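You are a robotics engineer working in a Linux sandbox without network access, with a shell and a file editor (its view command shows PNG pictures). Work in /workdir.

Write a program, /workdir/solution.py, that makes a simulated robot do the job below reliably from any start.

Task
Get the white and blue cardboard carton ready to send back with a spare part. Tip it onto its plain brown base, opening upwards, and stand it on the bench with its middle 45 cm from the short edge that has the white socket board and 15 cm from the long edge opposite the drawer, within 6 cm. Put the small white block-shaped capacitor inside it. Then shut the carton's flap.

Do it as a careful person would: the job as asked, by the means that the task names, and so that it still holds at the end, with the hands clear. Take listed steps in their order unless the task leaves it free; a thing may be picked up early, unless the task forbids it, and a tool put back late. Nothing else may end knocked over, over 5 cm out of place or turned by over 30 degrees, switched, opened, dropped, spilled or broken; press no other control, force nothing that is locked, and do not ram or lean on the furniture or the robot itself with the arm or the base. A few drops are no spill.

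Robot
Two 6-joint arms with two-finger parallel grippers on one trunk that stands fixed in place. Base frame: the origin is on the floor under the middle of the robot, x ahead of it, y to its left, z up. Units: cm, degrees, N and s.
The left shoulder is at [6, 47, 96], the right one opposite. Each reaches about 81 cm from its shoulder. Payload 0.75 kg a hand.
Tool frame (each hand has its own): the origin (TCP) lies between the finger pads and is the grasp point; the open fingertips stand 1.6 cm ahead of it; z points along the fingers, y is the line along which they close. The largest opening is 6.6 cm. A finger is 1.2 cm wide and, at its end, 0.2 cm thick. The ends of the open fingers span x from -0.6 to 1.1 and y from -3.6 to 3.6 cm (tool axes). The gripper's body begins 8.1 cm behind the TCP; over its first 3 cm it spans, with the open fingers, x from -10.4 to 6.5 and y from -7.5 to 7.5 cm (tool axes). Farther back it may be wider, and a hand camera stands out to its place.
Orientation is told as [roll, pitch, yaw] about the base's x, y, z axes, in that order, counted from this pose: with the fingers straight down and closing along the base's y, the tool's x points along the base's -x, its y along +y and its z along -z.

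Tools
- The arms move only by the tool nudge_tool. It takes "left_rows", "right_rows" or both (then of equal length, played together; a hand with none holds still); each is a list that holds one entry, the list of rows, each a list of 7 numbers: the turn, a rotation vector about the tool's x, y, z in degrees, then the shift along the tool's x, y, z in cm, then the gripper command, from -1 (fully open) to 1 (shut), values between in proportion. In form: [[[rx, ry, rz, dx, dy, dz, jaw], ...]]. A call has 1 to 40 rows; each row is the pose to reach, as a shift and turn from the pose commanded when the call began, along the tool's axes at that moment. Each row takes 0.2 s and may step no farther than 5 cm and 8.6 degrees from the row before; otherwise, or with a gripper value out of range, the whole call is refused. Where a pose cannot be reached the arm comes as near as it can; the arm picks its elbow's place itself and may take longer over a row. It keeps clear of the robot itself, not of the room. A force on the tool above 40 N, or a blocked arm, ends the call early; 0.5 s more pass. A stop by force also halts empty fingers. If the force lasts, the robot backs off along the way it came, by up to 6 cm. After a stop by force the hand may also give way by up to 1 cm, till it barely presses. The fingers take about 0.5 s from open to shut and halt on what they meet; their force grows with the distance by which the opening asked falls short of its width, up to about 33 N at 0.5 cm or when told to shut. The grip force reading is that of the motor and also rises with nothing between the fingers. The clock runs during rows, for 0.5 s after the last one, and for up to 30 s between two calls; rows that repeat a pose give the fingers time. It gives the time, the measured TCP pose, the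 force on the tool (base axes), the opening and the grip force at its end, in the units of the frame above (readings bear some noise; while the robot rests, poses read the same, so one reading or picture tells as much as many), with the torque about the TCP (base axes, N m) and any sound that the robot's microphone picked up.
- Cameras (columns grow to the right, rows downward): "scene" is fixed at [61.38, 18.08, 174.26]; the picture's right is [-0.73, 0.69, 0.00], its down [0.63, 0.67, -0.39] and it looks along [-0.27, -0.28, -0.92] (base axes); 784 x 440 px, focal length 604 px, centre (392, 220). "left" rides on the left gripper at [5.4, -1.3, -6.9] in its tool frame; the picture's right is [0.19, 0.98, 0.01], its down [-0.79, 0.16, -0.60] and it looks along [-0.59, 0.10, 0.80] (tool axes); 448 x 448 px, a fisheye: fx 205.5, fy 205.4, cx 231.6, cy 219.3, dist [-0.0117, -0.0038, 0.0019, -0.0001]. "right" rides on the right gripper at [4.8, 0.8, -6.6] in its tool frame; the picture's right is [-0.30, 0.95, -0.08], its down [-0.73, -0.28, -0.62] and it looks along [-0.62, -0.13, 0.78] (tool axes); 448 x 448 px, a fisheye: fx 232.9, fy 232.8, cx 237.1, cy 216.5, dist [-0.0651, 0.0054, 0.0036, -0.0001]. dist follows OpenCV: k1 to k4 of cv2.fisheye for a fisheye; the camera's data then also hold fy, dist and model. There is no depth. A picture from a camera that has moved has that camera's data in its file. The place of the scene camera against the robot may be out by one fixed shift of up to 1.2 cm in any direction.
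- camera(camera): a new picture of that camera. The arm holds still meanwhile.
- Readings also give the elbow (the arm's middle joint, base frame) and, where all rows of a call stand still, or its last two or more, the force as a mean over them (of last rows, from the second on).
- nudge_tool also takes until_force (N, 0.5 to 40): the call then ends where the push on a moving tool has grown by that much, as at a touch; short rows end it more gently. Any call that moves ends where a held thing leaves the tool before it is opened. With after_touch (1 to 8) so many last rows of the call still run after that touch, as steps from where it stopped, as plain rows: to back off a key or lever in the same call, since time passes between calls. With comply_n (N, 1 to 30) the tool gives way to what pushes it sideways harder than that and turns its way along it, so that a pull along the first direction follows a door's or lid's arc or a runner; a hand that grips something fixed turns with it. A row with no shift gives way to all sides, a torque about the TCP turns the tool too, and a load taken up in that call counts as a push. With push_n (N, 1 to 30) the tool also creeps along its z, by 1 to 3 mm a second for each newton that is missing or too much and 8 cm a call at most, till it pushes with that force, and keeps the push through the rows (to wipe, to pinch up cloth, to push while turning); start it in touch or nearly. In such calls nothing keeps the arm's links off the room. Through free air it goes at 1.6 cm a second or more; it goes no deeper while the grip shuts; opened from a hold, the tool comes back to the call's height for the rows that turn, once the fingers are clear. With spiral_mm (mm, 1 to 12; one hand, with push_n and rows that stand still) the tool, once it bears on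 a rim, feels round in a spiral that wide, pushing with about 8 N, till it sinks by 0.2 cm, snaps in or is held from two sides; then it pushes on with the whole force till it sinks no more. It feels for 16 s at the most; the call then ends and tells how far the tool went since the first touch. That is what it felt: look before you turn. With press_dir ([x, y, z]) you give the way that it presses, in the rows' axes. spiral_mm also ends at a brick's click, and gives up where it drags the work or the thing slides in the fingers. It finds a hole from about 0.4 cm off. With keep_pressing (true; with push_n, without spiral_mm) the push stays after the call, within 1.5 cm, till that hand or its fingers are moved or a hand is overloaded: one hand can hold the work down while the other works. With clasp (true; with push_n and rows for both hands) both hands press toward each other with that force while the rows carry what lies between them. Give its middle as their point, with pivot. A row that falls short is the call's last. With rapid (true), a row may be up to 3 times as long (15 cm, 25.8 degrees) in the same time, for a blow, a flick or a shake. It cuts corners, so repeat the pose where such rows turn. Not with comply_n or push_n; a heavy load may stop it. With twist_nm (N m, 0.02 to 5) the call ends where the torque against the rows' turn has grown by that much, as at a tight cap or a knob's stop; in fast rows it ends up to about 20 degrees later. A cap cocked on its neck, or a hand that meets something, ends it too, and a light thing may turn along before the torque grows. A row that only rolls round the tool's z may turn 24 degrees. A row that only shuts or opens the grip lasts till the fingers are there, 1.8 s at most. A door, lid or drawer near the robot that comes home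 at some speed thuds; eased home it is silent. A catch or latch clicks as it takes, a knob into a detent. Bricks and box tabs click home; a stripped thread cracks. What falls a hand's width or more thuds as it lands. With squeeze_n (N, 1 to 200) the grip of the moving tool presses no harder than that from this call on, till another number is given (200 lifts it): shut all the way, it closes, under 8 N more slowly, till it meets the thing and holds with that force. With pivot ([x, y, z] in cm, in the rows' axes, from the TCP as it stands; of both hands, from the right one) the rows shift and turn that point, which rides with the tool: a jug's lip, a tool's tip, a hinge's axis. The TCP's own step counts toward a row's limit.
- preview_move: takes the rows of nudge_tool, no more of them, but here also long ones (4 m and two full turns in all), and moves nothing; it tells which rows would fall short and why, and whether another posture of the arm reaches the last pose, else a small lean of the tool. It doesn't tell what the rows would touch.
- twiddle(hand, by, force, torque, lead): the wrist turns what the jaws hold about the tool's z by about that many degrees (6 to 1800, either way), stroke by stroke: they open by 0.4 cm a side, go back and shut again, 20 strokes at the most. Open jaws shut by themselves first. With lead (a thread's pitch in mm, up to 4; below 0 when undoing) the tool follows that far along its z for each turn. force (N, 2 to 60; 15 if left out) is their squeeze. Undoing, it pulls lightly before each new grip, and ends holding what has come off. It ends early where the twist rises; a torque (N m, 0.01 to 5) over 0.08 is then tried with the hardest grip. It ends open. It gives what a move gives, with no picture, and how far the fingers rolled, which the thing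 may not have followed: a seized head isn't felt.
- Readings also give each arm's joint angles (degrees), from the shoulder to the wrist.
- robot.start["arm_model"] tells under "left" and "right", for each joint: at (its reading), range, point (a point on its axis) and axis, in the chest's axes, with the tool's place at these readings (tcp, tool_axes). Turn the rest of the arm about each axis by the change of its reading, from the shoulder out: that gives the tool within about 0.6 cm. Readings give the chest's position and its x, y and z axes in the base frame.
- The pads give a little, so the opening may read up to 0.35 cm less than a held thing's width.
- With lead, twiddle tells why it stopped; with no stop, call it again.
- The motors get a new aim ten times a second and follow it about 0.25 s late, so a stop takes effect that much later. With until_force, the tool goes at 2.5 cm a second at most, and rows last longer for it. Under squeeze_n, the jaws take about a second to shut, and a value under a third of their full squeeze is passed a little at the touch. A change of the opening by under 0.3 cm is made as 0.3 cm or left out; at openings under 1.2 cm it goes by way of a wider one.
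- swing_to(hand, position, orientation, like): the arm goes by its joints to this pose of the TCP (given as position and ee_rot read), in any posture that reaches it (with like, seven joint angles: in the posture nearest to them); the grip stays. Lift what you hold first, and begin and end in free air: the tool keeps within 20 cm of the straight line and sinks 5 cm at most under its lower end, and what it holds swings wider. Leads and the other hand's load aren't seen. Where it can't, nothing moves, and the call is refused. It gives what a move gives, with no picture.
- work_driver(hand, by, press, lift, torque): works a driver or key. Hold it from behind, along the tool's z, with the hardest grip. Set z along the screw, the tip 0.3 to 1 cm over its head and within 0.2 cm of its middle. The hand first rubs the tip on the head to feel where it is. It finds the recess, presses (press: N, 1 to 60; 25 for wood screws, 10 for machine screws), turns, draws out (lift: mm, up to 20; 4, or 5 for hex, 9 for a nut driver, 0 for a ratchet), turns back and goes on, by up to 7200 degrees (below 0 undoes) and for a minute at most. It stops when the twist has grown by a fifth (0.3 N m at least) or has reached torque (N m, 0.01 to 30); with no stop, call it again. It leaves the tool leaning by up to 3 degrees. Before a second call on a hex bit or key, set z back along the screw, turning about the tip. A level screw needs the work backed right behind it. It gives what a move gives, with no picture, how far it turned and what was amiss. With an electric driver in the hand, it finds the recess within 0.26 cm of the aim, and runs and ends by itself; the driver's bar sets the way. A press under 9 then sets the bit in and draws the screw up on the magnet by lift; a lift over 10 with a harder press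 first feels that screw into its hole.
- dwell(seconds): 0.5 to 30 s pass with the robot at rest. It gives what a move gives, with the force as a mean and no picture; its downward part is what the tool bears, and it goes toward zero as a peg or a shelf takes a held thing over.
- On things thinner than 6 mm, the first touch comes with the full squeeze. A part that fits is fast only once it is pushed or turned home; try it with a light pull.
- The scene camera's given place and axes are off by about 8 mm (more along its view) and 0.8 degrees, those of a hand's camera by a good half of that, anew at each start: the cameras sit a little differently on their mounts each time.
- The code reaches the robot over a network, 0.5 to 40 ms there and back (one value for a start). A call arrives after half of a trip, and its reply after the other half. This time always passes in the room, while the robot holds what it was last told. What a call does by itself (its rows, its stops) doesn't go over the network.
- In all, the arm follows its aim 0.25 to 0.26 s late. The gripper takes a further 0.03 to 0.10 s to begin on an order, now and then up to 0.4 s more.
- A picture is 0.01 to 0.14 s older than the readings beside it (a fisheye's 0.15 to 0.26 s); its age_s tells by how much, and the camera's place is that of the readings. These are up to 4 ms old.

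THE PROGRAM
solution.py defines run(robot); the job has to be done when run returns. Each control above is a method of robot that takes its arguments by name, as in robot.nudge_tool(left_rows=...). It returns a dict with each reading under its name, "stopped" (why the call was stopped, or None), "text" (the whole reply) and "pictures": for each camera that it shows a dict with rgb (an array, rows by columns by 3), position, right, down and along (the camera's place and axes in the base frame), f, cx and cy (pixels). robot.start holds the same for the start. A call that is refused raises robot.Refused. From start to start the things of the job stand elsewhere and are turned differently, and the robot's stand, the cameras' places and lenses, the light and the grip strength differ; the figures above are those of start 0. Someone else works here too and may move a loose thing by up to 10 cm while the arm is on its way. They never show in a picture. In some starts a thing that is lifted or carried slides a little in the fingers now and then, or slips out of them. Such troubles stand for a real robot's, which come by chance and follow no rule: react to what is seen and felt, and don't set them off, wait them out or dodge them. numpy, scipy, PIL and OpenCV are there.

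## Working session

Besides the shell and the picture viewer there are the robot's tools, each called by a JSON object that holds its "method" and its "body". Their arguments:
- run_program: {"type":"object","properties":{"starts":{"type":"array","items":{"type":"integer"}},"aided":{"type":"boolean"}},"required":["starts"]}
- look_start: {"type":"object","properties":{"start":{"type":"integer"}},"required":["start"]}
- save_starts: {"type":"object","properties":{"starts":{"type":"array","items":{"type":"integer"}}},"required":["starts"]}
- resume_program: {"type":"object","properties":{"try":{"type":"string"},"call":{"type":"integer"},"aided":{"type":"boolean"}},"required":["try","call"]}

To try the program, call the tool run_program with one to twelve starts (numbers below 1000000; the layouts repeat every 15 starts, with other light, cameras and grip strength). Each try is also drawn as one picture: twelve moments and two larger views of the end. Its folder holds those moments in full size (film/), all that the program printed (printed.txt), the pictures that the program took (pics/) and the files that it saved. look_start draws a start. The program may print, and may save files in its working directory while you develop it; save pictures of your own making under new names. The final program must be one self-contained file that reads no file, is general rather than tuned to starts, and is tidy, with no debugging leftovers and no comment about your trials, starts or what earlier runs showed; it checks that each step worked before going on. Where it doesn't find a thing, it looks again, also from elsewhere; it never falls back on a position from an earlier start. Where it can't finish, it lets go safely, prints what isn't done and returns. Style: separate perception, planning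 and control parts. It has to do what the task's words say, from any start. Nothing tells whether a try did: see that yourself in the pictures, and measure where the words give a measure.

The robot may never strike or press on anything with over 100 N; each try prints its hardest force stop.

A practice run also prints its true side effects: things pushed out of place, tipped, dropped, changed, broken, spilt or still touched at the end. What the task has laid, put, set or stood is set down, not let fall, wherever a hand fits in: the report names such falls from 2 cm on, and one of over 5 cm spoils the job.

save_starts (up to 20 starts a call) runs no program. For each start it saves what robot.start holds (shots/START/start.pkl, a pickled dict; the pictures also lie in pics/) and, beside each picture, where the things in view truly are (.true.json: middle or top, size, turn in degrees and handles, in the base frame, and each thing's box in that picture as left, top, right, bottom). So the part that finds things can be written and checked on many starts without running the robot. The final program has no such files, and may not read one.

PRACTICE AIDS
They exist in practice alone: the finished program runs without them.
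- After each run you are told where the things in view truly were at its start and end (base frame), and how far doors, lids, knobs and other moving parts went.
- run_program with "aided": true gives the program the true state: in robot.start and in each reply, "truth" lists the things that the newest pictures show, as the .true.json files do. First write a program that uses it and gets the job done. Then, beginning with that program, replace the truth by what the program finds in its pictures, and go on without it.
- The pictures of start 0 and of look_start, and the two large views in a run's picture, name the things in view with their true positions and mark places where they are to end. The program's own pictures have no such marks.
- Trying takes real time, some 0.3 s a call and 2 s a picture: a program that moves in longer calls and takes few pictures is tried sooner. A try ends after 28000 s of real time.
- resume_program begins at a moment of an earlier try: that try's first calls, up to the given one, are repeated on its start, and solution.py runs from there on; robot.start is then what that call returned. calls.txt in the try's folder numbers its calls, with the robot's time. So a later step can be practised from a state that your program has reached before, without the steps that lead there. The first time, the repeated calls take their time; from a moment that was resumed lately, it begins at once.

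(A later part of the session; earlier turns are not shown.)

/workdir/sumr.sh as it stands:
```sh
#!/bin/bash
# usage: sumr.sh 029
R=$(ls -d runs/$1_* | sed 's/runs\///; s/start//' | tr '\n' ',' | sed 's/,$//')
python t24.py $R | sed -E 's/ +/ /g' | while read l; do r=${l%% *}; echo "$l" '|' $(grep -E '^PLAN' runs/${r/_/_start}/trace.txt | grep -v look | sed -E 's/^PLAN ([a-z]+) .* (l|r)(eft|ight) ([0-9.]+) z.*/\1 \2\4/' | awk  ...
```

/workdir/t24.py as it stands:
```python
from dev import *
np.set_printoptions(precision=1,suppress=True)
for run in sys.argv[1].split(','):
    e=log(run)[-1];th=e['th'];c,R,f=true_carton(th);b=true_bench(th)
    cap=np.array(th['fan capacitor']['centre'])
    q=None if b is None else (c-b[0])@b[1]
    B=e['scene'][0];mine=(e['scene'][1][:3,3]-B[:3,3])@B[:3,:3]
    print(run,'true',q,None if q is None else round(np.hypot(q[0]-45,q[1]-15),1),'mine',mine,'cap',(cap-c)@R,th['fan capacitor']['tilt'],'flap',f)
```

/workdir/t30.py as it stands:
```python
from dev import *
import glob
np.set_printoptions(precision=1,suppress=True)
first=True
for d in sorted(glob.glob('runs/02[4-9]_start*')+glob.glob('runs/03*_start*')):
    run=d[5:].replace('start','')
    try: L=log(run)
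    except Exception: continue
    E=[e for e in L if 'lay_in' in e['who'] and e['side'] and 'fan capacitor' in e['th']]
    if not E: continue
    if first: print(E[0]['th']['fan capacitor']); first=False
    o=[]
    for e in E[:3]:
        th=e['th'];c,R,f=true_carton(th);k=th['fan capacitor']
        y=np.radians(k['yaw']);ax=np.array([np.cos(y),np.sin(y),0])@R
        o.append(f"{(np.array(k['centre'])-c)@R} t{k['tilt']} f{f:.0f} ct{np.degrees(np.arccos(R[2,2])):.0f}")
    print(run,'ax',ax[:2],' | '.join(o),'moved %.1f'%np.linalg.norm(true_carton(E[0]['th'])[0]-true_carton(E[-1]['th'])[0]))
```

{"method": "run_program", "body": {"starts": [270,271,272,273,274,275,276,277,278,279,280,281], "aided": true}}

```text
start 270: the program ran to its end; ended at 234 s after 146 calls; force stops 0; side effects: none; picture: runs/034_start270/film.png
truly, at the start (base frame, cm): torch carton middle [35.1, 78.8, 79.8], turned 141.0 degrees; bench back strip top [71.0, 46.0, 76.4], turned 141.0 degrees; fan capacitor middle [38.0, 62.8, 77.3], turned 112.0 degrees; torch carton top [35.1, 78.8, 76.5], turned 141.0 degrees; carton flap middle [37.8, 76.6, 88.5], turned to 74.1 degrees (shut 0.0, open 150.0)
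truly, at the end (base frame, cm): torch carton middle [54.9, 59.7, 79.8], turned 65.0 degrees; bench back strip top [71.0, 46.0, 76.4], turned 141.0 degrees; carton flap middle [55.1, 60.1, 83.2], turned to -0.0 degrees (shut 0.0, open 150.0)
truly, parts that move: carton flap turns from 0 (shut) to 150 (open) degrees: 74.1 at the start, -0 to 113.3 on the way, -0 at the end; iron mains switch turns from -12 (shut) to 12 (open) degrees: -12 at the start, -12 to -12 on the way, -12 at the end
The carton stands packed and shut at its place.
real 275

start 271: the program ran to its end; ended at 214 s after 132 calls; force stops 0; side effects: none; picture: runs/034_start271/film.png
truly, at the start (base frame, cm): torch carton middle [38.6, -40.0, 80.1], turned 81.0 degrees; bench back strip top [39.4, -78.4, 75.0], turned 95.0 degrees; fan capacitor middle [25.2, -38.1, 75.9], turned -47.0 degrees; torch carton top [39.1, -36.7, 80.1], turned 81.0 degrees; carton flap middle [37.2, -48.8, 75.7], turned to 85.2 degrees (shut 0.0, open 150.0)
truly, at the end (base frame, cm): torch carton middle [37.6, -56.9, 78.5], turned 36.0 degrees; bench back strip top [39.4, -78.4, 75.0], turned 95.0 degrees; carton flap middle [38.0, -56.7, 81.9], turned to -0.0 degrees (shut 0.0, open 150.0); top left small parts cabinet drawer middle [18.5, 91.7, 112.5], slid to 0.0 (shut 0.0, open 12.5)
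truly, parts that move: carton flap turns from 0 (shut) to 150 (open) degrees: 85.2 at the start, -0 to 108.8 on the way, -0 at the end; top left small parts cabinet drawer slides from 0 (shut) to 125 (open) mm: 0 at the start, 0 to 0 on the way, 0 at the end; iron mains switch turns from -12 (shut) to 12 (open) degrees: -12 at the start, -12 to -12 on the way, -12 at the end
The carton stands packed and shut at its place.
real 269

start 272: the program ran to its end; ended at 258 s after 157 calls; force stops 0; side effects: none; picture: runs/034_start272/film.png
truly, at the start (base frame, cm): torch carton middle [47.4, 4.4, 79.5], turned 135.0 degrees; bench back strip top [80.0, -31.6, 76.0], turned 135.0 degrees; fan capacitor middle [42.2, -7.0, 76.9], turned -131.0 degrees; torch carton top [47.4, 4.4, 76.2], turned 135.0 degrees; carton flap middle [51.0, 0.8, 88.4], turned to 92.0 degrees (shut 0.0, open 150.0); plastic cup middle [42.7, 15.2, 80.6], turned 164.0 degrees
truly, at the end (base frame, cm): torch carton middle [63.4, -16.4, 79.5], turned 121.0 degrees; bench back strip top [80.0, -31.6, 76.0], turned 135.0 degrees; fan capacitor middle [63.4, -16.3, 77.1], turned -56.0 degrees; torch carton top [63.4, -16.4, 76.2], turned 121.0 degrees; carton flap middle [63.2, -16.0, 82.9], turned to -0.0 degrees (shut 0.0, open 150.0)
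truly, parts that move: carton flap turns from 0 (shut) to 150 (open) degrees: 92 at the start, -0 to 111.4 on the way, -0 at the end; iron mains switch turns from -12 (shut) to 12 (open) degrees: -12 at the start, -12 to -12 on the way, -12 at the end
The carton stands packed and shut at its place.
real 313

start 273: the program ran to its end; ended at 278 s after 155 calls; force stops 0; side effects: none; picture: runs/034_start273/film.png
truly, at the start (base frame, cm): torch carton middle [54.7, -4.2, 80.8], turned 125.0 degrees; bench back strip top [81.4, -34.5, 75.2], turned 136.0 degrees; fan capacitor middle [50.1, -14.7, 76.1], turned 16.0 degrees; torch carton top [52.9, -1.6, 80.0], turned 125.0 degrees; carton flap middle [60.3, -12.3, 78.2], turned to 90.2 degrees (shut 0.0, open 150.0); plastic cup middle [48.2, 8.4, 79.7], turned 79.0 degrees
truly, at the end (base frame, cm): torch carton middle [65.4, -19.6, 78.6], turned 136.0 degrees; bench back strip top [81.4, -34.5, 75.2], turned 136.0 degrees; fan capacitor middle [69.1, -20.2, 76.2], turned -164.0 degrees; torch carton top [65.4, -19.6, 75.3], turned 136.0 degrees; carton flap middle [65.1, -19.2, 82.0], turned to -0.0 degrees (shut 0.0, open 150.0)
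truly, parts that move: carton flap turns from 0 (shut) to 150 (open) degrees: 90.2 at the start, -0 to 114 on the way, -0 at the end; iron mains switch turns from -12 (shut) to 12 (open) degrees: -12 at the start, -12 to -12 on the way, -12 at the end
Setback: the capacitor is not where it was seen.
The carton stands packed and shut at its place.
real 347

start 274: the program ran to its end; ended at 228 s after 134 calls; force stops 0; side effects: none; picture: runs/034_start274/film.png
truly, at the start (base frame, cm): torch carton middle [36.3, 9.5, 79.3], turned 91.0 degrees; bench back strip top [34.9, -39.1, 75.8], turned 91.0 degrees; fan capacitor middle [26.6, 3.4, 76.7], turned 108.0 degrees; torch carton top [36.3, 9.5, 76.0], turned 91.0 degrees; carton flap middle [36.4, 5.3, 88.2], turned to 81.7 degrees (shut 0.0, open 150.0); plastic cup middle [40.0, 19.3, 80.4], turned 89.0 degrees
truly, at the end (base frame, cm): torch carton middle [36.3, -17.9, 79.3], turned 77.0 degrees; bench back strip top [34.9, -39.1, 75.8], turned 91.0 degrees; carton flap middle [36.4, -17.5, 82.7], turned to -0.0 degrees (shut 0.0, open 150.0)
truly, parts that move: carton flap turns from 0 (shut) to 150 (open) degrees: 81.7 at the start, -0 to 120.4 on the way, -0 at the end; iron mains switch turns from -12 (shut) to 12 (open) degrees: -12 at the start, -12 to -12 on the way, -12 at the end
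The carton stands packed and shut at its place.
real 289

start 275: the program ran to its end; ended at 257 s after 155 calls; force stops 0; side effects: none; picture: runs/034_start275/film.png
truly, at the start (base frame, cm): torch carton middle [46.2, 1.5, 82.2], turned 90.0 degrees; bench back strip top [42.0, -42.5, 76.9], turned 89.0 degrees; fan capacitor middle [32.1, -3.4, 77.8], turned -76.0 degrees; carton flap middle [46.2, -7.6, 79.5], turned to 75.2 degrees (shut 0.0, open 150.0); plastic cup middle [49.9, 13.7, 81.4], turned 98.0 degrees
truly, at the end (base frame, cm): torch carton middle [42.9, -18.3, 80.3], turned 135.0 degrees; bench back strip top [42.0, -42.5, 76.9], turned 89.0 degrees; fan capacitor middle [43.5, -18.9, 77.9], turned -46.0 degrees; torch carton top [42.9, -18.3, 77.0], turned 135.0 degrees; carton flap middle [42.6, -18.0, 83.8], turned to -0.0 degrees (shut 0.0, open 150.0)
truly, parts that move: carton flap turns from 0 (shut) to 150 (open) degrees: 75.2 at the start, -0 to 110.3 on the way, -0 at the end; iron mains switch turns from -12 (shut) to 12 (open) degrees: -12 at the start, -12 to -12 on the way, -12 at the end
The carton stands packed and shut at its place.
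real 312

start 276: the program ran to its end; ended at 284 s after 168 calls; force stops 0; side effects: none; picture: runs/034_start276/film.png
truly, at the start (base frame, cm): torch carton middle [49.6, 62.0, 82.2], turned 58.0 degrees; bench back strip top [77.9, 34.6, 76.2], turned 141.0 degrees; fan capacitor middle [44.3, 54.6, 77.1], turned 178.0 degrees; carton flap middle [56.5, 56.4, 78.4], turned to 78.4 degrees (shut 0.0, open 150.0)
truly, at the end (base frame, cm): torch carton middle [62.1, 51.8, 79.7], turned 67.0 degrees; bench back strip top [77.9, 34.6, 76.2], turned 141.0 degrees; torch carton top [62.1, 51.8, 76.4], turned 67.0 degrees; carton flap middle [62.2, 52.2, 83.1], turned to -0.0 degrees (shut 0.0, open 150.0)
truly, parts that move: carton flap turns from 0 (shut) to 150 (open) degrees: 78.4 at the start, -0 to 116.7 on the way, -0 at the end; iron mains switch turns from -12 (shut) to 12 (open) degrees: -12 at the start, -12 to -12 on the way, -12 at the end
Setback: the capacitor is not where it was seen.
Setback: stopped in row 5 (left hand): the held thing left the tool; the commanded pose is now the measured one.
The carton stands packed and shut at its place.
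real 336

start 277: the program ran to its end; ended at 261 s after 153 calls; force stops 0; side effects: none; picture: runs/034_start277/film.png
truly, at the start (base frame, cm): torch carton middle [41.2, 8.1, 79.0], turned 94.0 degrees; bench back strip top [41.9, -40.5, 75.6], turned 94.0 degrees; fan capacitor middle [43.6, -2.9, 76.5], turned -160.0 degrees; torch carton top [41.2, 8.1, 75.7], turned 94.0 degrees; carton flap middle [41.3, 5.6, 87.4], turned to 63.3 degrees (shut 0.0, open 150.0); plastic cup middle [38.7, 20.3, 80.1], turned 39.0 degrees
truly, at the end (base frame, cm): torch carton middle [40.6, -18.1, 79.0], turned 94.0 degrees; bench back strip top [41.9, -40.5, 75.6], turned 94.0 degrees; carton flap middle [40.6, -17.7, 82.5], turned to -0.0 degrees (shut 0.0, open 150.0)
truly, parts that move: carton flap turns from 0 (shut) to 150 (open) degrees: 63.3 at the start, -0 to 106 on the way, -0 at the end; iron mains switch turns from -12 (shut) to 12 (open) degrees: -12 at the start, -12 to -12 on the way, -12 at the end
The carton stands packed and shut at its place.
real 345

start 278: the program ran to its end; ended at 287 s after 164 calls; force stops 0; side effects: none; picture: runs/034_start278/film.png
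truly, at the start (base frame, cm): torch carton middle [46.3, 1.8, 79.3], turned 135.0 degrees; bench back strip top [79.0, -34.2, 75.9], turned 135.0 degrees; fan capacitor middle [47.4, -8.4, 76.8], turned 23.0 degrees; torch carton top [46.3, 1.8, 76.1], turned 135.0 degrees; carton flap middle [48.9, -0.7, 88.1], turned to 75.2 degrees (shut 0.0, open 150.0); plastic cup middle [38.8, 9.8, 80.4], turned 110.0 degrees
truly, at the end (base frame, cm): torch carton middle [62.5, -19.2, 79.3], turned 106.0 degrees; bench back strip top [79.0, -34.2, 75.9], turned 135.0 degrees; fan capacitor middle [63.4, -19.2, 77.0], turned -108.0 degrees; torch carton top [62.5, -19.2, 76.1], turned 106.0 degrees; carton flap middle [62.4, -18.8, 82.8], turned to -0.0 degrees (shut 0.0, open 150.0)
truly, parts that move: carton flap turns from 0 (shut) to 150 (open) degrees: 75.2 at the start, -0 to 115.5 on the way, -0 at the end; iron mains switch turns from -12 (shut) to 12 (open) degrees: -12 at the start, -12 to -12 on the way, -12 at the end
Setback: the carton is not where it was seen.
The carton stands packed and shut at its place.
real 359

start 279: the program ran to its end; ended at 255 s after 145 calls; force stops 0; side effects: none; picture: runs/034_start279/film.png
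truly, at the start (base frame, cm): torch carton middle [56.2, -3.1, 81.8], turned 133.0 degrees; bench back strip top [82.5, -31.4, 76.8], turned 136.0 degrees; fan capacitor middle [42.0, -5.6, 77.7], turned -169.0 degrees; torch carton top [53.9, -0.7, 81.8], turned 133.0 degrees; carton flap middle [62.3, -9.6, 77.8], turned to 81.0 degrees (shut 0.0, open 150.0); plastic cup middle [46.8, 10.2, 81.3], turned 118.0 degrees
truly, at the end (base frame, cm): torch carton middle [65.2, -17.4, 80.2], turned 139.0 degrees; bench back strip top [82.5, -31.4, 76.8], turned 136.0 degrees; fan capacitor middle [65.4, -18.3, 77.9], turned -41.0 degrees; carton flap middle [64.9, -17.1, 83.7], turned to -0.0 degrees (shut 0.0, open 150.0)
truly, parts that move: carton flap turns from 0 (shut) to 150 (open) degrees: 81 at the start, -0 to 110.1 on the way, -0 at the end; iron mains switch turns from -12 (shut) to 12 (open) degrees: -12 at the start, -12 to -12 on the way, -12 at the end
The carton stands packed and shut at its place.
real 304

start 280: the program ran to its end; ended at 244 s after 140 calls; force stops 0; side effects: none; picture: runs/034_start280/film.png
truly, at the start (base frame, cm): torch carton middle [41.9, 7.1, 79.0], turned 95.0 degrees; bench back strip top [43.6, -41.4, 75.6], turned 95.0 degrees; fan capacitor middle [31.2, -6.6, 76.5], turned -115.0 degrees; torch carton top [41.9, 7.1, 75.8], turned 95.0 degrees; carton flap middle [42.3, 3.0, 87.9], turned to 81.7 degrees (shut 0.0, open 150.0); plastic cup middle [44.4, 17.5, 80.1], turned 139.0 degrees
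truly, at the end (base frame, cm): torch carton middle [43.0, -20.8, 79.0], turned 20.0 degrees; bench back strip top [43.6, -41.4, 75.6], turned 95.0 degrees; carton flap middle [43.5, -20.7, 82.5], turned to -0.0 degrees (shut 0.0, open 150.0)
truly, parts that move: carton flap turns from 0 (shut) to 150 (open) degrees: 81.7 at the start, -0 to 120.6 on the way, -0 at the end; iron mains switch turns from -12 (shut) to 12 (open) degrees: -12 at the start, -12 to -12 on the way, -12 at the end
The carton stands packed and shut at its place.
real 288

start 281: the program ran to its end; ended at 274 s after 153 calls; force stops 0; side effects: none; picture: runs/034_start281/film.png
truly, at the start (base frame, cm): torch carton middle [53.1, 0.3, 82.2], turned 54.0 degrees; bench back strip top [82.0, -29.9, 76.2], turned 138.0 degrees; fan capacitor middle [48.5, -5.9, 77.1], turned -103.0 degrees; torch carton top [50.5, 2.4, 82.2], turned 54.0 degrees; carton flap middle [59.6, -5.9, 78.0], turned to 84.0 degrees (shut 0.0, open 150.0); plastic cup middle [43.1, 7.9, 80.7], turned 145.0 degrees
truly, at the end (base frame, cm): torch carton middle [64.4, -15.9, 79.6], turned 138.0 degrees; bench back strip top [82.0, -29.9, 76.2], turned 138.0 degrees; torch carton top [64.4, -15.9, 76.3], turned 138.0 degrees; carton flap middle [64.0, -15.6, 83.1], turned to -0.0 degrees (shut 0.0, open 150.0)
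truly, parts that move: carton flap turns from 0 (shut) to 150 (open) degrees: 84 at the start, -0 to 121.3 on the way, -0 at the end; iron mains switch turns from -12 (shut) to 12 (open) degrees: -12 at the start, -12 to -12 on the way, -12 at the end
The carton stands packed and shut at its place.
real 328
```

```bash
cd /workdir && ./sumr.sh 034 | cut -c1-170; python t30.py | grep -E '^03[34]' | sed -E 's/ +/ /g; s/\[ /\[/g' | cut -c1-150; cat src/b_carton.py
```

```text
034_270 true [46.9 12.8 3.4] 2.9 mine [46.1 13.2 3.5] cap [-1. -0.8 -2.4] 0 flap -0.0 | carry l1.1
034_271 true [46.4 12.4 3.5] 3.0 mine [45.1 12.7 3.5] cap [-0.9 -0.7 -2.4] 0 flap -0.0 | carry r1.3
034_272 true [45.5 11.3 3.5] 3.7 mine [45. 11.5 3.5] cap [ 0.1 -0.1 -2.4] 0 flap -0.0 | carry r1.0
034_273 true [46.1 11.9 3.4] 3.3 mine [45.4 12.2 3.5] cap [-3.1 -2.1 -2.4] 0 flap -0.0 | carry r1.5
034_274 true [46.8 14.1 3.5] 2.1 mine [46.2 14.6 3.5] cap [ 1.3 -0. -2.4] 0 flap -0.0 | carry l2.5
034_275 true [43.8 12.8 3.4] 2.5 mine [43.5 13.3 3.5] cap [-0.8 -0. -2.4] 0 flap -0.0 | carry r1.8
034_276 true [44.9 15.7 3.5] 0.7 mine [44.8 16. 3.5] cap [-0.4 -1.5 -2.4] 0 flap -0.0 | carry l2.5
034_277 true [45.6 12.6 3.4] 2.5 mine [45.1 12.8 3.5] cap [-0.4 -0.7 -2.4] 0 flap -0.0 | carry r1.0
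034_278 true [45.7 11.2 3.4] 3.8 mine [45. 11.6 3.5] cap [-0.2 -0.9 -2.3] 0 flap -0.0 | carry r1.3 carry r3.9
034_279 true [45.8 10.4 3.4] 4.7 mine [44.9 10.7 3.5] cap [-0.7 0.6 -2.3] 0 flap -0.0 | carry r2.3
034_280 true [47.4 13.5 3.4] 2.9 mine [46.1 13.5 3.5] cap [-1.4 0.4 -2.3] 0 flap -0.0 | carry r2.1
034_281 true [45.6 10.9 3.4] 4.1 mine [44.6 11. 3.5] cap [-2. -0. -2.4] 0 flap -0.0 | carry r3.3
033_246 ax [0.8 -0.6] [-1.3 1.4 7.4] t30 f116 ct0 | [-0.2 0.7 3.4] t30 f116 ct0 | [-0.2 0.1 -2.4] t0 f120 ct0 moved 0.4
033_251 ax [0.8 0.7] [-1.4 1.1 7.6] t80 f111 ct0 | [-1.2 1.3 4.8] t83 f111 ct0 | [0.7 1.2 -2.4] t180 f111 ct0 moved 0.6
033_252 ax [-1. 0.] [1.9 -0.2 7.6] t9 f143 ct1 | [0.3 -0.7 3.1] t10 f143 ct1 | [0.3 -0.5 -2.3] t0 f143 ct1 moved 0.1
033_260 ax [-1. -0.] [0.8 0. 8.7] t29 f114 ct0 | [0.5 -0.3 4.2] t29 f114 ct0 | [0.3 -0.6 -2.4] t0 f114 ct0 moved 0.0
033_264 ax [-1. -0.] [-0.1 -0.1 8.5] t44 f130 ct0 | [-0.6 -0.3 3.6] t43 f130 ct0 | [-0.9 -0.1 -2.4] t0 f130 ct0 moved 0.1
033_266 ax [-0.9 0.3] [-0.2 0.9 8. ] t52 f111 ct0 | [-0.6 0.1 4.4] t52 f111 ct0 | [-1.3 0.3 -2.4] t0 f111 ct0 moved 0.1
033_267 ax [-1. 0.] [-0.7 0.8 6.3] t20 f115 ct0 | [0.3 0.3 2. ] t19 f115 ct0 | [-0.3 0.7 -2.3] t0 f115 ct0 moved 0.0
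034_270 ax [-1. 0.] [-1.5 -0.2 6.4] t40 f113 ct0 | [-1. -0.5 4.1] t40 f113 ct0 | [-1.3 -0.4 -2.4] t0 f113 ct0 moved 0.0
034_271 ax [-1. 0.] [0.6 -0.6 5.7] t48 f109 ct0 | [-0.7 -0.4 2.4] t49 f109 ct0 | [-0.9 -0.6 -2.4] t0 f109 ct0 moved 0.0
034_272 ax [-1. -0.] [1.7 0.7 7.5] t29 f111 ct0 | [0.4 -0.3 4.1] t31 f111 ct0 | [0.1 0. -2.4] t0 f111 ct0 moved 0.0
034_273 ax [0.5 0.9] [-2.5 -0.8 7.5] t67 f114 ct0 | [-2.9 -0.4 5.7] t68 f114 ct0 | [-3. -2. -2.4] t0 f114 ct0 moved 0.3
034_274 ax [-1. 0.] [1. -0.2 5.6] t11 f120 ct0 | [0.8 -0. 0.8] t11 f120 ct0 | [1. 0.2 -2.4] t0 f120 ct0 moved 0.0
034_275 ax [-1. 0.] [-0.3 -0.3 6.9] t20 f110 ct0 | [-0.7 0.4 3. ] t20 f110 ct0 | [-0.9 0.1 -2.4] t0 f110 ct0 moved 0.1
034_276 ax [-1. 0.] [-0.3 -0.5 5.4] t26 f117 ct0 | [-0.1 -1.2 3.2] t27 f117 ct0 | [-0.4 -0.9 -2.4] t0 f117 ct0 moved 0.0
034_277 ax [-1. 0.1] [-0.4 0.3 7.1] t40 f106 ct0 | [0.6 -0.4 3.7] t41 f106 ct0 | [-0.4 -0.4 -2.4] t0 f106 ct0 moved 0.0
034_278 ax [-0.8 0.5] [-1. -0.8 7.8] t30 f116 ct1 | [-0.3 -0.6 4. ] t31 f116 ct1 | [-0.2 -0.8 -2.3] t0 f116 ct1 moved 0.0
034_279 ax [-1. 0.] [-0.2 1.1 7.8] t31 f110 ct0 | [-0.3 1. 4.6] t32 f110 ct0 | [-0.7 0.6 -2.3] t0 f110 ct1 moved 0.8
034_280 ax [-1. -0.] [-1.4 -0.1 5.4] t22 f120 ct0 | [-1.2 0.5 1.8] t22 f120 ct0 | [-1.4 0.4 -2.3] t0 f121 ct0 moved 0.0
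034_281 ax [-1. -0.1] [-2.3 0.9 7.2] t38 f120 ct0 | [-1.6 0.1 3.3] t37 f120 ct0 | [-1.8 0.4 -2.4] t0 f121 ct0 moved 0.3


# ======================================================================================
# Perception: pictures
# ======================================================================================

def camera_pose(picture):
    pose = shift(picture["position"])
    axes = np.column_stack([picture["right"], picture["down"], picture["along"]])
    pose[:3, :3] = Rotation.from_matrix(axes).as_matrix()
    return pose


def blurred(image, sigma):
    return cv2.GaussianBlur(image.astype(np.float32), (0, 0), sigma)


def sample(image, pixels, outside=0.0):
    """The image's values at an array (rows, columns, 2) of pixel positions."""
    pixels = np.clip(pixels, -1e4, 1e4).astype(np.float32)
    return cv2.remap(image, pixels[..., 0], pixels[..., 1], cv2.INTER_LINEAR, borderValue=outside)


def disc(radius):
    return cv2.getStructuringElement(cv2.MORPH_ELLIPSE, (2 * radius + 1, 2 * radius + 1))


def opened(mask, radius):
    return cv2.morphologyEx(mask.astype(np.uint8), cv2.MORPH_OPEN, disc(radius)) > 0


def closed(mask, radius):
    return cv2.morphologyEx(mask.astype(np.uint8), cv2.MORPH_CLOSE, disc(radius)) > 0


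def grown(mask, radius):
    return cv2.dilate(mask.astype(np.uint8), disc(radius)) > 0


class View:
    """A picture with its lens and pose. Colours are scaled so that the bench top is about (1, 1, 1);
    `focus` is a point on it, if one is known."""

    FISHEYE_FIELD = 64.0

    def __init__(self, picture, focus=None, pose=None):
        self.pose = camera_pose(picture) if pose is None else pose
        self.focal = np.array([picture["f"], picture.get("fy", picture["f"])], float)
        self.middle = np.array([picture["cx"], picture["cy"]], float) - 0.5
        self.is_close = picture.get("model") == "fisheye"       # as the hands' cameras are
        self.distortion = np.array(picture["dist"], float) if self.is_close else None
        self.coarseness = 2.5 if self.is_close else 1.0         # close-ups show the model's flaws larger
        rgb = np.asarray(picture["rgb"], np.float32)
        self.blind = np.zeros(rgb.shape[:2], np.float32)
        if self.is_close:
            self.hide(lambda rays: angle_between(rays, self.pose[:3, 2]) > self.FISHEYE_FIELD)
        nearby = True if focus is None else norm(self.on_level(self.pixel_grid(1), focus[2]) - focus) < 25
        self.clipped = (rgb.max(2) > 251).astype(np.float32)
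        self.colour = rgb / self._bench_colour(rgb, nearby)
        self.paint = self._paint_likelihoods(blurred(rgb[..., 0], 0.6) < 245)

    @staticmethod
    def _bench_colour(rgb, nearby):
        smooth = blurred(rgb, 1.5)
        darkest, brightest = smooth.min(2), smooth.max(2)
        bright = (darkest > 0.6 * np.percentile(darkest, 98)) & (darkest > 0.6 * brightest)
        if (bright & nearby).sum() > 1000:
            bright &= nearby
        if not bright.any():
            return np.full(3, 200.0, np.float32)
        grain = blurred(np.abs(rgb - smooth).mean(2), 3.0)
        speckled = bright & (grain >= np.percentile(grain[bright], 40))
        unclipped = speckled & (rgb.max(2) < 250)
        tint = np.median(unit(rgb[unclipped if unclipped.sum() > 300 else speckled] + 1.0), 0)
        return (tint / tint.mean() * np.median(smooth[speckled].mean(1))).astype(np.float32)

    def _paint_likelihoods(self, red_is_true):
        red, green, blue = cv2.split(blurred(self.colour, 0.6))
        brightest = np.maximum(np.maximum(red, green), blue)
        darkest = np.minimum(np.minimum(red, green), blue)
        washed_out = ramp(darkest, 0.65, 0.85) * red_is_true        # glare pales the colours
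        teal = ramp((np.minimum(green, blue) - red) / (brightest + 0.03) * (1 + 0.8 * washed_out), 0.12, 0.36)
        teal *= ramp(green / (blue + 0.01), 0.6, 0.75)
        brown = ramp((red - blue) / (brightest + 0.03), 0.2, 0.38)
        white = np.maximum(ramp(darkest, 0.9, 1.15), self.clipped) * ramp(darkest / (brightest + 0.01), 0.6, 0.75)
        return np.dstack([1 - teal, teal, white, brown]).astype(np.float32)

    def _mask(self, test):
        return cv2.resize(test(self.rays(self.pixel_grid(4))).astype(np.float32), self.blind.shape[::-1])

    def hide(self, test):
        self.blind = np.maximum(self.blind, self._mask(test))

    def hide_behind(self, centres, radii, doubt):
        """Marks as blind what the robot covers; it fills these balls, give or take `doubt`."""
        def covered(margin):
            return self._mask(lambda rays: meets_balls(rays, offsets[apart], np.maximum(radii[apart] + margin, 0)))

        offsets = centres - self.eye
        apart = norm(offsets) > radii + doubt
        dark = (blurred(self.colour, 1.0).max(2) < 0.6) & (self.paint[..., TEAL] < 0.5)
        dark = cv2.dilate(dark.astype(np.float32), np.ones((7, 7), np.uint8))
        self.blind = np.maximum.reduce([self.blind, covered(-doubt), covered(doubt) * dark])

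    @property
    def eye(self):
        return origin(self.pose)

    def pixel_grid(self, step):
        height, width = self.blind.shape
        return np.dstack(np.meshgrid(np.arange((step - 1) / 2, width, step), np.arange((step - 1) / 2, height, step)))

    def _stretch(self, angle):
        return 1 + sum(k * angle ** (2 * power + 2) for power, k in enumerate(self.distortion))

    def project(self, points, pose=None):
        pose = self.pose if pose is None else pose
        local = (points - origin(pose)) @ pose[:3, :3]
        if self.distortion is None:
            return self.middle + self.focal * local[..., :2] / np.maximum(local[..., 2:], 1e-3)
        angle = np.minimum(np.arctan2(norm(local[..., :2]), local[..., 2]), 1.6)
        return self.middle + self.focal * unit(local[..., :2]) * (angle * self._stretch(angle))[..., None]

    def rays(self, pixels):
        flat = (pixels - self.middle) / self.focal
        radius = norm(flat)
        angle = np.arctan(radius)
        if self.distortion is not None:
            for _ in range(8):
                angle = np.minimum(radius / self._stretch(angle), 1.6)
        local = np.concatenate([unit(flat) * np.sin(angle)[..., None], np.cos(angle)[..., None]], -1)
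        return local @ self.pose[:3, :3].T

    def on_level(self, pixels, height):
        """Where the pixels' rays meet the level plane at this height."""
        rays = self.rays(pixels)
        return self.eye + rays * (height - self.eye[2]) / np.minimum(rays[..., 2:], -1e-3)


# ======================================================================================
# Perception: the carton
# ======================================================================================

def _edge_samples(spacing=0.6):
    """Points along the outline of each panel, the outline's direction there, and who rides on the flap."""
    points, directions, on_flap = [], [], []
    for panel in PANELS[:-1]:
        size = panel.high - panel.low
        for along, across in product(np.flatnonzero(size), repeat=2):
            if along != across:
                count = max(2, round(size[along] / spacing))
                for step, far in product(range(count), (0, 1)):
                    point = panel.low.copy()
                    point[along] += size[along] * (step + 0.5) / count
                    point[across] += size[across] * far
                    points.append(point)
                    directions.append(np.eye(3)[along])
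                    on_flap.append(panel.on_flap)
    _, distinct = np.unique(np.round(np.column_stack([points, on_flap]), 2), axis=0, return_index=True)
    return np.array(points)[distinct], np.array(directions)[distinct], np.array(on_flap)[distinct]


EDGE_POINTS, EDGE_DIRECTIONS, EDGE_ON_FLAP = _edge_samples()
EDGE_NEIGHBOURS = ((norm(EDGE_POINTS[:, None] - EDGE_POINTS) < 2.0) & (EDGE_ON_FLAP[:, None] == EDGE_ON_FLAP)
                   & (norm(np.cross(EDGE_POINTS[:, None] - EDGE_POINTS, EDGE_DIRECTIONS)) < 0.01))


def edge_points(carton, ahead=0.0):
    points = EDGE_POINTS + ahead * EDGE_DIRECTIONS
    return np.where(EDGE_ON_FLAP[:, None], apply(carton.flap_pose, points), apply(carton.pose, points))


EdgeMatch = namedtuple("EdgeMatch", "index pixel normal weight")


def match_edges(view, carton, window):
    """For the carton's visible edge points, the best fitting picture edge within `window` pixels."""
    points = edge_points(carton)
    pixel = view.project(points)
    tangent = unit(view.project(edge_points(carton, 0.05)) - pixel)
    normal = tangent[:, ::-1] * (1, -1)
    rays = np.stack([unit(points - view.eye), view.rays(pixel - 2 * normal), view.rays(pixel + 2 * normal)])
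    face, depth = carton.trace(view.eye, rays)
    usable = (depth[0] > norm(points - view.eye) - 0.2) & (face[1] != face[2])
    index = np.flatnonzero(usable & (sample(view.blind, pixel[None], 1.0)[0] < 0.1))
    pixel, tangent, normal = pixel[index], tangent[index], normal[index]
    if not len(index):
        return EdgeMatch(index, pixel, normal, np.zeros(0))

    steps = np.arange(-window - 2, window + 2.1, 0.5)
    line = pixel[:, None] + steps[:, None] * normal[:, None]
    colour, paint = (np.mean([sample(image, line + side * tangent[:, None]) for side in (-1.5, 0, 1.5)], 0)
                     for image in (view.colour, view.paint))
    contrast = norm(colour[:, 5:-3] - colour[:, 3:-5]) / (norm(colour).mean(1, keepdims=True) + 0.15)
    strength = contrast / (contrast + 0.08) * (sample(view.blind, line[:, 4:-4], 1.0) < 0.1)
    rows = np.arange(len(index))
    before, after = PAINTS[face[1, index]], PAINTS[face[2, index]]
    lightness = colour.min(2)
    white = ramp(lightness / (lightness.max(1, keepdims=True) + 0.01), 0.8, 0.95)
    paint[..., WHITE] = paint[..., OTHER] * (0.3 + 0.7 * white)
    paint[..., BROWN] = paint[..., OTHER] * (0.4 + 0.6 * paint[..., BROWN])
    paint[..., OTHER] *= 1 - 0.6 * white * ((before == WHITE) | (after == WHITE))[:, None]
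    strength *= paint[rows, :-8, before] * paint[rows, 8:, after]
    is_peak = contrast >= ndimage.maximum_filter1d(contrast, 5, axis=1)
    # Neighbours along one edge vouch for each other, which speckles and print cannot do.
    neighbours = EDGE_NEIGHBOURS[np.ix_(index, index)]
    backing = neighbours @ ndimage.maximum_filter1d(strength, 3, axis=1) / neighbours.sum(1, keepdims=True)
    score = is_peak * strength * backing * np.exp(-(steps[4:-4] / window) ** 2)
    best = np.clip(score.argmax(1), 2, score.shape[1] - 3)
    near = best[:, None] + np.arange(-2, 3)
    share = contrast[rows[:, None], near] ** 2 + 1e-9
    offset = (share * steps[4:-4][near]).sum(1) / share.sum(1)
    distinct = np.where((before == TEAL) != (after == TEAL), 1.0, 0.6 if window < 6 else 0.15)
    found = pixel + offset[:, None] * normal
    sharers = np.exp(-(norm(found[:, None] - found) / (2.0 * view.coarseness)) ** 2).sum(1)
    return EdgeMatch(index, found, normal, score[rows, best] * distinct / sharers)


def edge_support(view, carton):
    return match_edges(view, carton, 2.0).weight.sum()


def fit_carton(carton, views, prior, windows, tool=None):
    """Fits the carton's pose and flap angle to the edges in the views.

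    `prior(carton, tool)` gives further residuals, in standard deviations. With a tool pose, the last
    view rides on that tool, whose pose is fitted too. Returns the carton and the tool pose.
    """
    count = 7 if tool is None else 13
    mount = None if tool is None else inverse(tool) @ views[-1].pose

    def varied(change):
        moved = Carton(nudged(carton.pose, change[:3], change[3:6]), carton.flap + change[6])
        return moved, None if tool is None else nudged(tool, change[7:10], change[10:])

    def residuals(change):
        moved, moved_tool = varied(change)
        points = edge_points(moved)
        parts = []
        for view, match in zip(views, matches):
            pose = moved_tool @ mount if tool is not None and view is views[-1] else view.pose
            parts.append(((view.project(points[match.index], pose) - match.pixel) * match.normal).sum(1))
        return np.concatenate(parts + [prior(moved, moved_tool)])

    for window in windows:
        matches = [match_edges(view, carton, window * view.coarseness) for view in views]
        weight = np.concatenate([match.weight for match in matches])
        noise = np.concatenate([np.full(len(match.index), view.coarseness) for match, view in zip(matches, views)])
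        base = residuals(np.zeros(count))
        slope = np.column_stack([(residuals(0.01 * axis) - base) / 0.01 for axis in np.eye(count)])
        change, trust = np.zeros(count), np.ones(len(base))
        for spread in (1.0, 0.5, 0.3, 0.25):
            error = (base + slope @ change)[:len(weight)] / noise
            trust[:len(weight)] = weight / (1 + (error / (spread * window)) ** 2) / (1.1 * noise) ** 2
            change = -np.linalg.solve((slope.T * trust) @ slope + 0.02 * np.eye(count), (slope.T * trust) @ base)
        carton, tool = varied(change)
        carton = replace(carton, flap=float(np.clip(carton.flap, -1.0, 152.0)))
        if tool is not None:
            views[-1].pose = tool @ mount
    return carton, tool


def resting_residuals(carton, bench_height, height_doubt=0.15):
    """How far the carton is from touching the bench and from lying flat; it may lean on something."""
    body, flap = carton.corners[:8, 2].min(), carton.corners[8:, 2].min()
    give = np.clip((0.8 if carton.tilt > 45 else 0.25) * norm(carton.lean), 0.6, 6.0)
    if carton.flap < 30:        # shut, it hardly shows a lean
        give = 0.3
    return np.r_[carton.lean / give, (min(body, flap) - bench_height) / height_doubt, max(body - flap, 0.0) / 0.3]


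def paint_evidence(view, pixels):
    """Per pixel and paint, how much the pixel speaks for a face of that paint."""
    _, teal, white, brown = cv2.split(sample(view.paint, pixels))
    evidence = np.dstack([0 * teal, 1.8 * teal - 0.8, 0.45 * white - 0.2 - 0.5 * teal - 0.2 * brown,
                          0.9 * brown - 0.5 - 0.5 * teal])
    return evidence * (1 - sample(view.blind, pixels, 1.0)[..., None])


def paint_layers(carton, eye, rays):
    """Per ray and paint, 1 where the carton shows that paint."""
    return np.eye(4, dtype=np.float32)[PAINTS[carton.trace(eye, rays)[0]]]


def best_slide(evidence, layers):
    """The score of the best place of the layers within the larger evidence, and its shift from the middle."""
    scores = cv2.matchTemplate(evidence[..., 1:], layers[..., 1:], cv2.TM_CCORR)
    _, score, _, at = cv2.minMaxLoc(scores)
    return score, np.array(at) - (np.array(scores.shape[::-1]) - 1) / 2


def agreement(view, carton):
    """How well (0 to 1) the colours in and round the carton are as they should be, and the share of the
    carton's visible edges that is in sight. Deep shade, glare and lettering count for little."""
    points = edge_points(carton)
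    points = points[carton.trace(view.eye, unit(points - view.eye))[1] > norm(points - view.eye) - 0.2]
    outline = view.project(points)
    in_sight = np.mean(sample(view.blind, outline[None], 1.0) < 0.1)
    if in_sight == 0:
        return 0.0, 0.0
    low, high = (np.maximum(end, 0).astype(int) for end in (outline.min(0) - 8, outline.max(0) + 8))
    pixels = view.pixel_grid(1)[low[1]:high[1], low[0]:high[0]]
    _, teal, _, brown = cv2.split(sample(view.paint, pixels))
    colour = sample(view.colour, pixels)
    clear = (sample(view.blind, pixels, 1.0) < 0.1) & ((colour.max(2) > 0.3) | (teal > 0.6))
    glare = (colour.min(2) > 1.15) | (sample(view.clipped, pixels) > 0.5)
    paints = np.where(clear, PAINTS[carton.trace(view.eye, view.rays(pixels))[0]], OTHER)
    seen, white = clear & (teal > 0.6), paints == WHITE
    if (seen & white).sum() < 0.2 * white.sum():
        seen &= ~white
    stroke = int(np.clip(0.5 * view.focal[0] / norm(points - view.eye).min(), 2, 8))
    missing = (paints == TEAL) & ~grown(closed(teal > 0.15, stroke), 1)
    wrong = ((missing * (1 - 0.75 * glare)).sum() + (seen & ~grown(paints == TEAL, 1)).sum()
             + ((paints == BROWN) & ~grown(brown > 0.2, 1)).sum() / 2)
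    evidence = (paints == TEAL).sum() + seen.sum() + (paints == BROWN).sum() / 2 + white.sum() / 10
    return 1 - wrong / max(evidence, 1), in_sight


def turn_onto_carton(view, carton, play):
    """The turn about the camera's eye, by up to `play` pixels, that best lays the expected carton over the seen one."""
    step = 4
    pixels = view.pixel_grid(step)
    evidence = np.pad(paint_evidence(view, pixels), ((play // step,), (play // step,), (0,)))
    layers = paint_layers(carton, view.eye, view.rays(pixels))
    shown = (layers[..., OTHER] == 0) & (sample(view.blind, pixels, 1.0) < 0.1)
    if not shown.any():
        return np.eye(4)
    expected = pixels[shown].mean(0)
    seen = expected + step * best_slide(evidence, layers)[1]
    return shift(view.eye) @ turn(np.degrees(np.cross(view.rays(seen), view.rays(expected)))) @ shift(-view.eye)


def likeliest_flap(views, carton):
    """The flap angle that best explains the colours in the views; the carton's own unless much speaks against it."""
    flaps = np.r_[carton.flap, np.arange(0.0, 151.0, 10.0)]
    scores = np.r_[8.0, np.zeros(len(flaps) - 1)]       # in square cm of card
    for view in views:
        step = round(2 * view.coarseness)
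        pixels = view.pixel_grid(step)
        rays, offset = view.rays(pixels), origin(carton.flap_pose) - view.eye
        near = norm(np.cross(rays, offset)) < 14.0
        evidence = paint_evidence(view, pixels)[near] * (step * norm(offset) / view.focal[0]) ** 2
        scores += [(evidence * paint_layers(replace(carton, flap=flap), view.eye, rays[near])).sum() for flap in flaps]
    return flaps[scores.argmax()]


# The ways in which the carton can rest (the third with its flap on something),
# each with a weight for how readily it does.
RESTS = ((np.eye(4), 1.0), (turn(Y, -90), 1.0), (turn(Y, -78), 1.0),
         (turn(Y, 90), 0.85), (turn(X, 90), 0.85), (turn(X, -90), 0.85))


def find_carton(view, bench_height, height_doubt=0.15):
    """Searches a whole picture for the carton, however it rests. None if it is not there."""
    teal = view.paint[..., TEAL] * (1 - view.blind) > 0.8
    count, labels, _, middles = cv2.connectedComponentsWithStats(
        cv2.dilate(teal.astype(np.uint8), np.ones((7, 7), np.uint8)))
    mass = ndimage.sum_labels(teal, labels, np.arange(1, count))
    for blob in np.argsort(-mass)[:3]:
        seed = view.on_level(middles[1 + blob], bench_height + 5.0)
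        carton = _carton_near(view, seed, bench_height, height_doubt)
        match, in_sight = agreement(view, carton)
        if match > 0.6 and in_sight > 0.5:
            return carton
    return None


def _carton_near(view, seed, bench_height, height_doubt):
    def level_grid(cell, reach):
        steps = np.arange(-reach, reach + 1) * cell
        return seed + steps[None, :, None] * X + steps[:, None, None] * Y

    cell, reach, play = 0.8, 22, 13
    evidence = paint_evidence(view, view.project(level_grid(cell, reach + play)))
    rays = unit(level_grid(cell, reach) - view.eye)
    guesses = []
    for (rest, weight), yaw in product(RESTS, range(0, 360, 12)):
        pose = turn(Z, yaw) @ rest
        pose = shift([*seed[:2], bench_height + np.abs(pose[2, :3]) @ CARTON_HALF]) @ pose
        options = []
        for flap in (0, 30, 60, 75, 90, 105, 120, 145):
            if Carton(pose, flap).corners[:, 2].min() > bench_height - 0.5:
                score, slide = best_slide(evidence, paint_layers(Carton(pose, flap), view.eye, rays))
                options.append((score * weight, weight, Carton(shift([*slide * cell, 0]) @ pose, flap)))
        guesses.append(max(options, key=lambda option: option[0]))
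    guesses.sort(key=lambda guess: -guess[0])

    grid = level_grid(0.3, 75)
    evidence, rays = paint_evidence(view, view.project(grid)), unit(grid - view.eye)
    pixels_per_cm = view.focal[0] / norm(seed - view.eye) / view.coarseness
    windows = np.maximum(np.array([2.0, 1.6, 1.2, 1.0, 0.8, 0.6, 0.4]) * pixels_per_cm, 2.0)

    def refined(weight, carton):
        carton, _ = fit_carton(carton, [view], lambda c, _: resting_residuals(c, bench_height, height_doubt), windows)
        score = (evidence * paint_layers(carton, view.eye, rays)).sum() + 4 * edge_support(view, carton)
        return weight * score * (0.93 if carton.stands_askew else 1.0), weight, carton

    best = max((refined(*guess[1:]) for guess in guesses[:8]), key=lambda result: result[0])
    for sign, (axis, flap) in product((-1, 1), ((X + Z, 0), (Y, 0), (Y, 12), (0 * Y, 12))):
        trial = Carton(best[2].pose @ turn(axis, 7 * sign), max(best[2].flap + sign * flap, 0))
        best = max(best, refined(best[1], trial), key=lambda result: result[0])
    return best[2]
```

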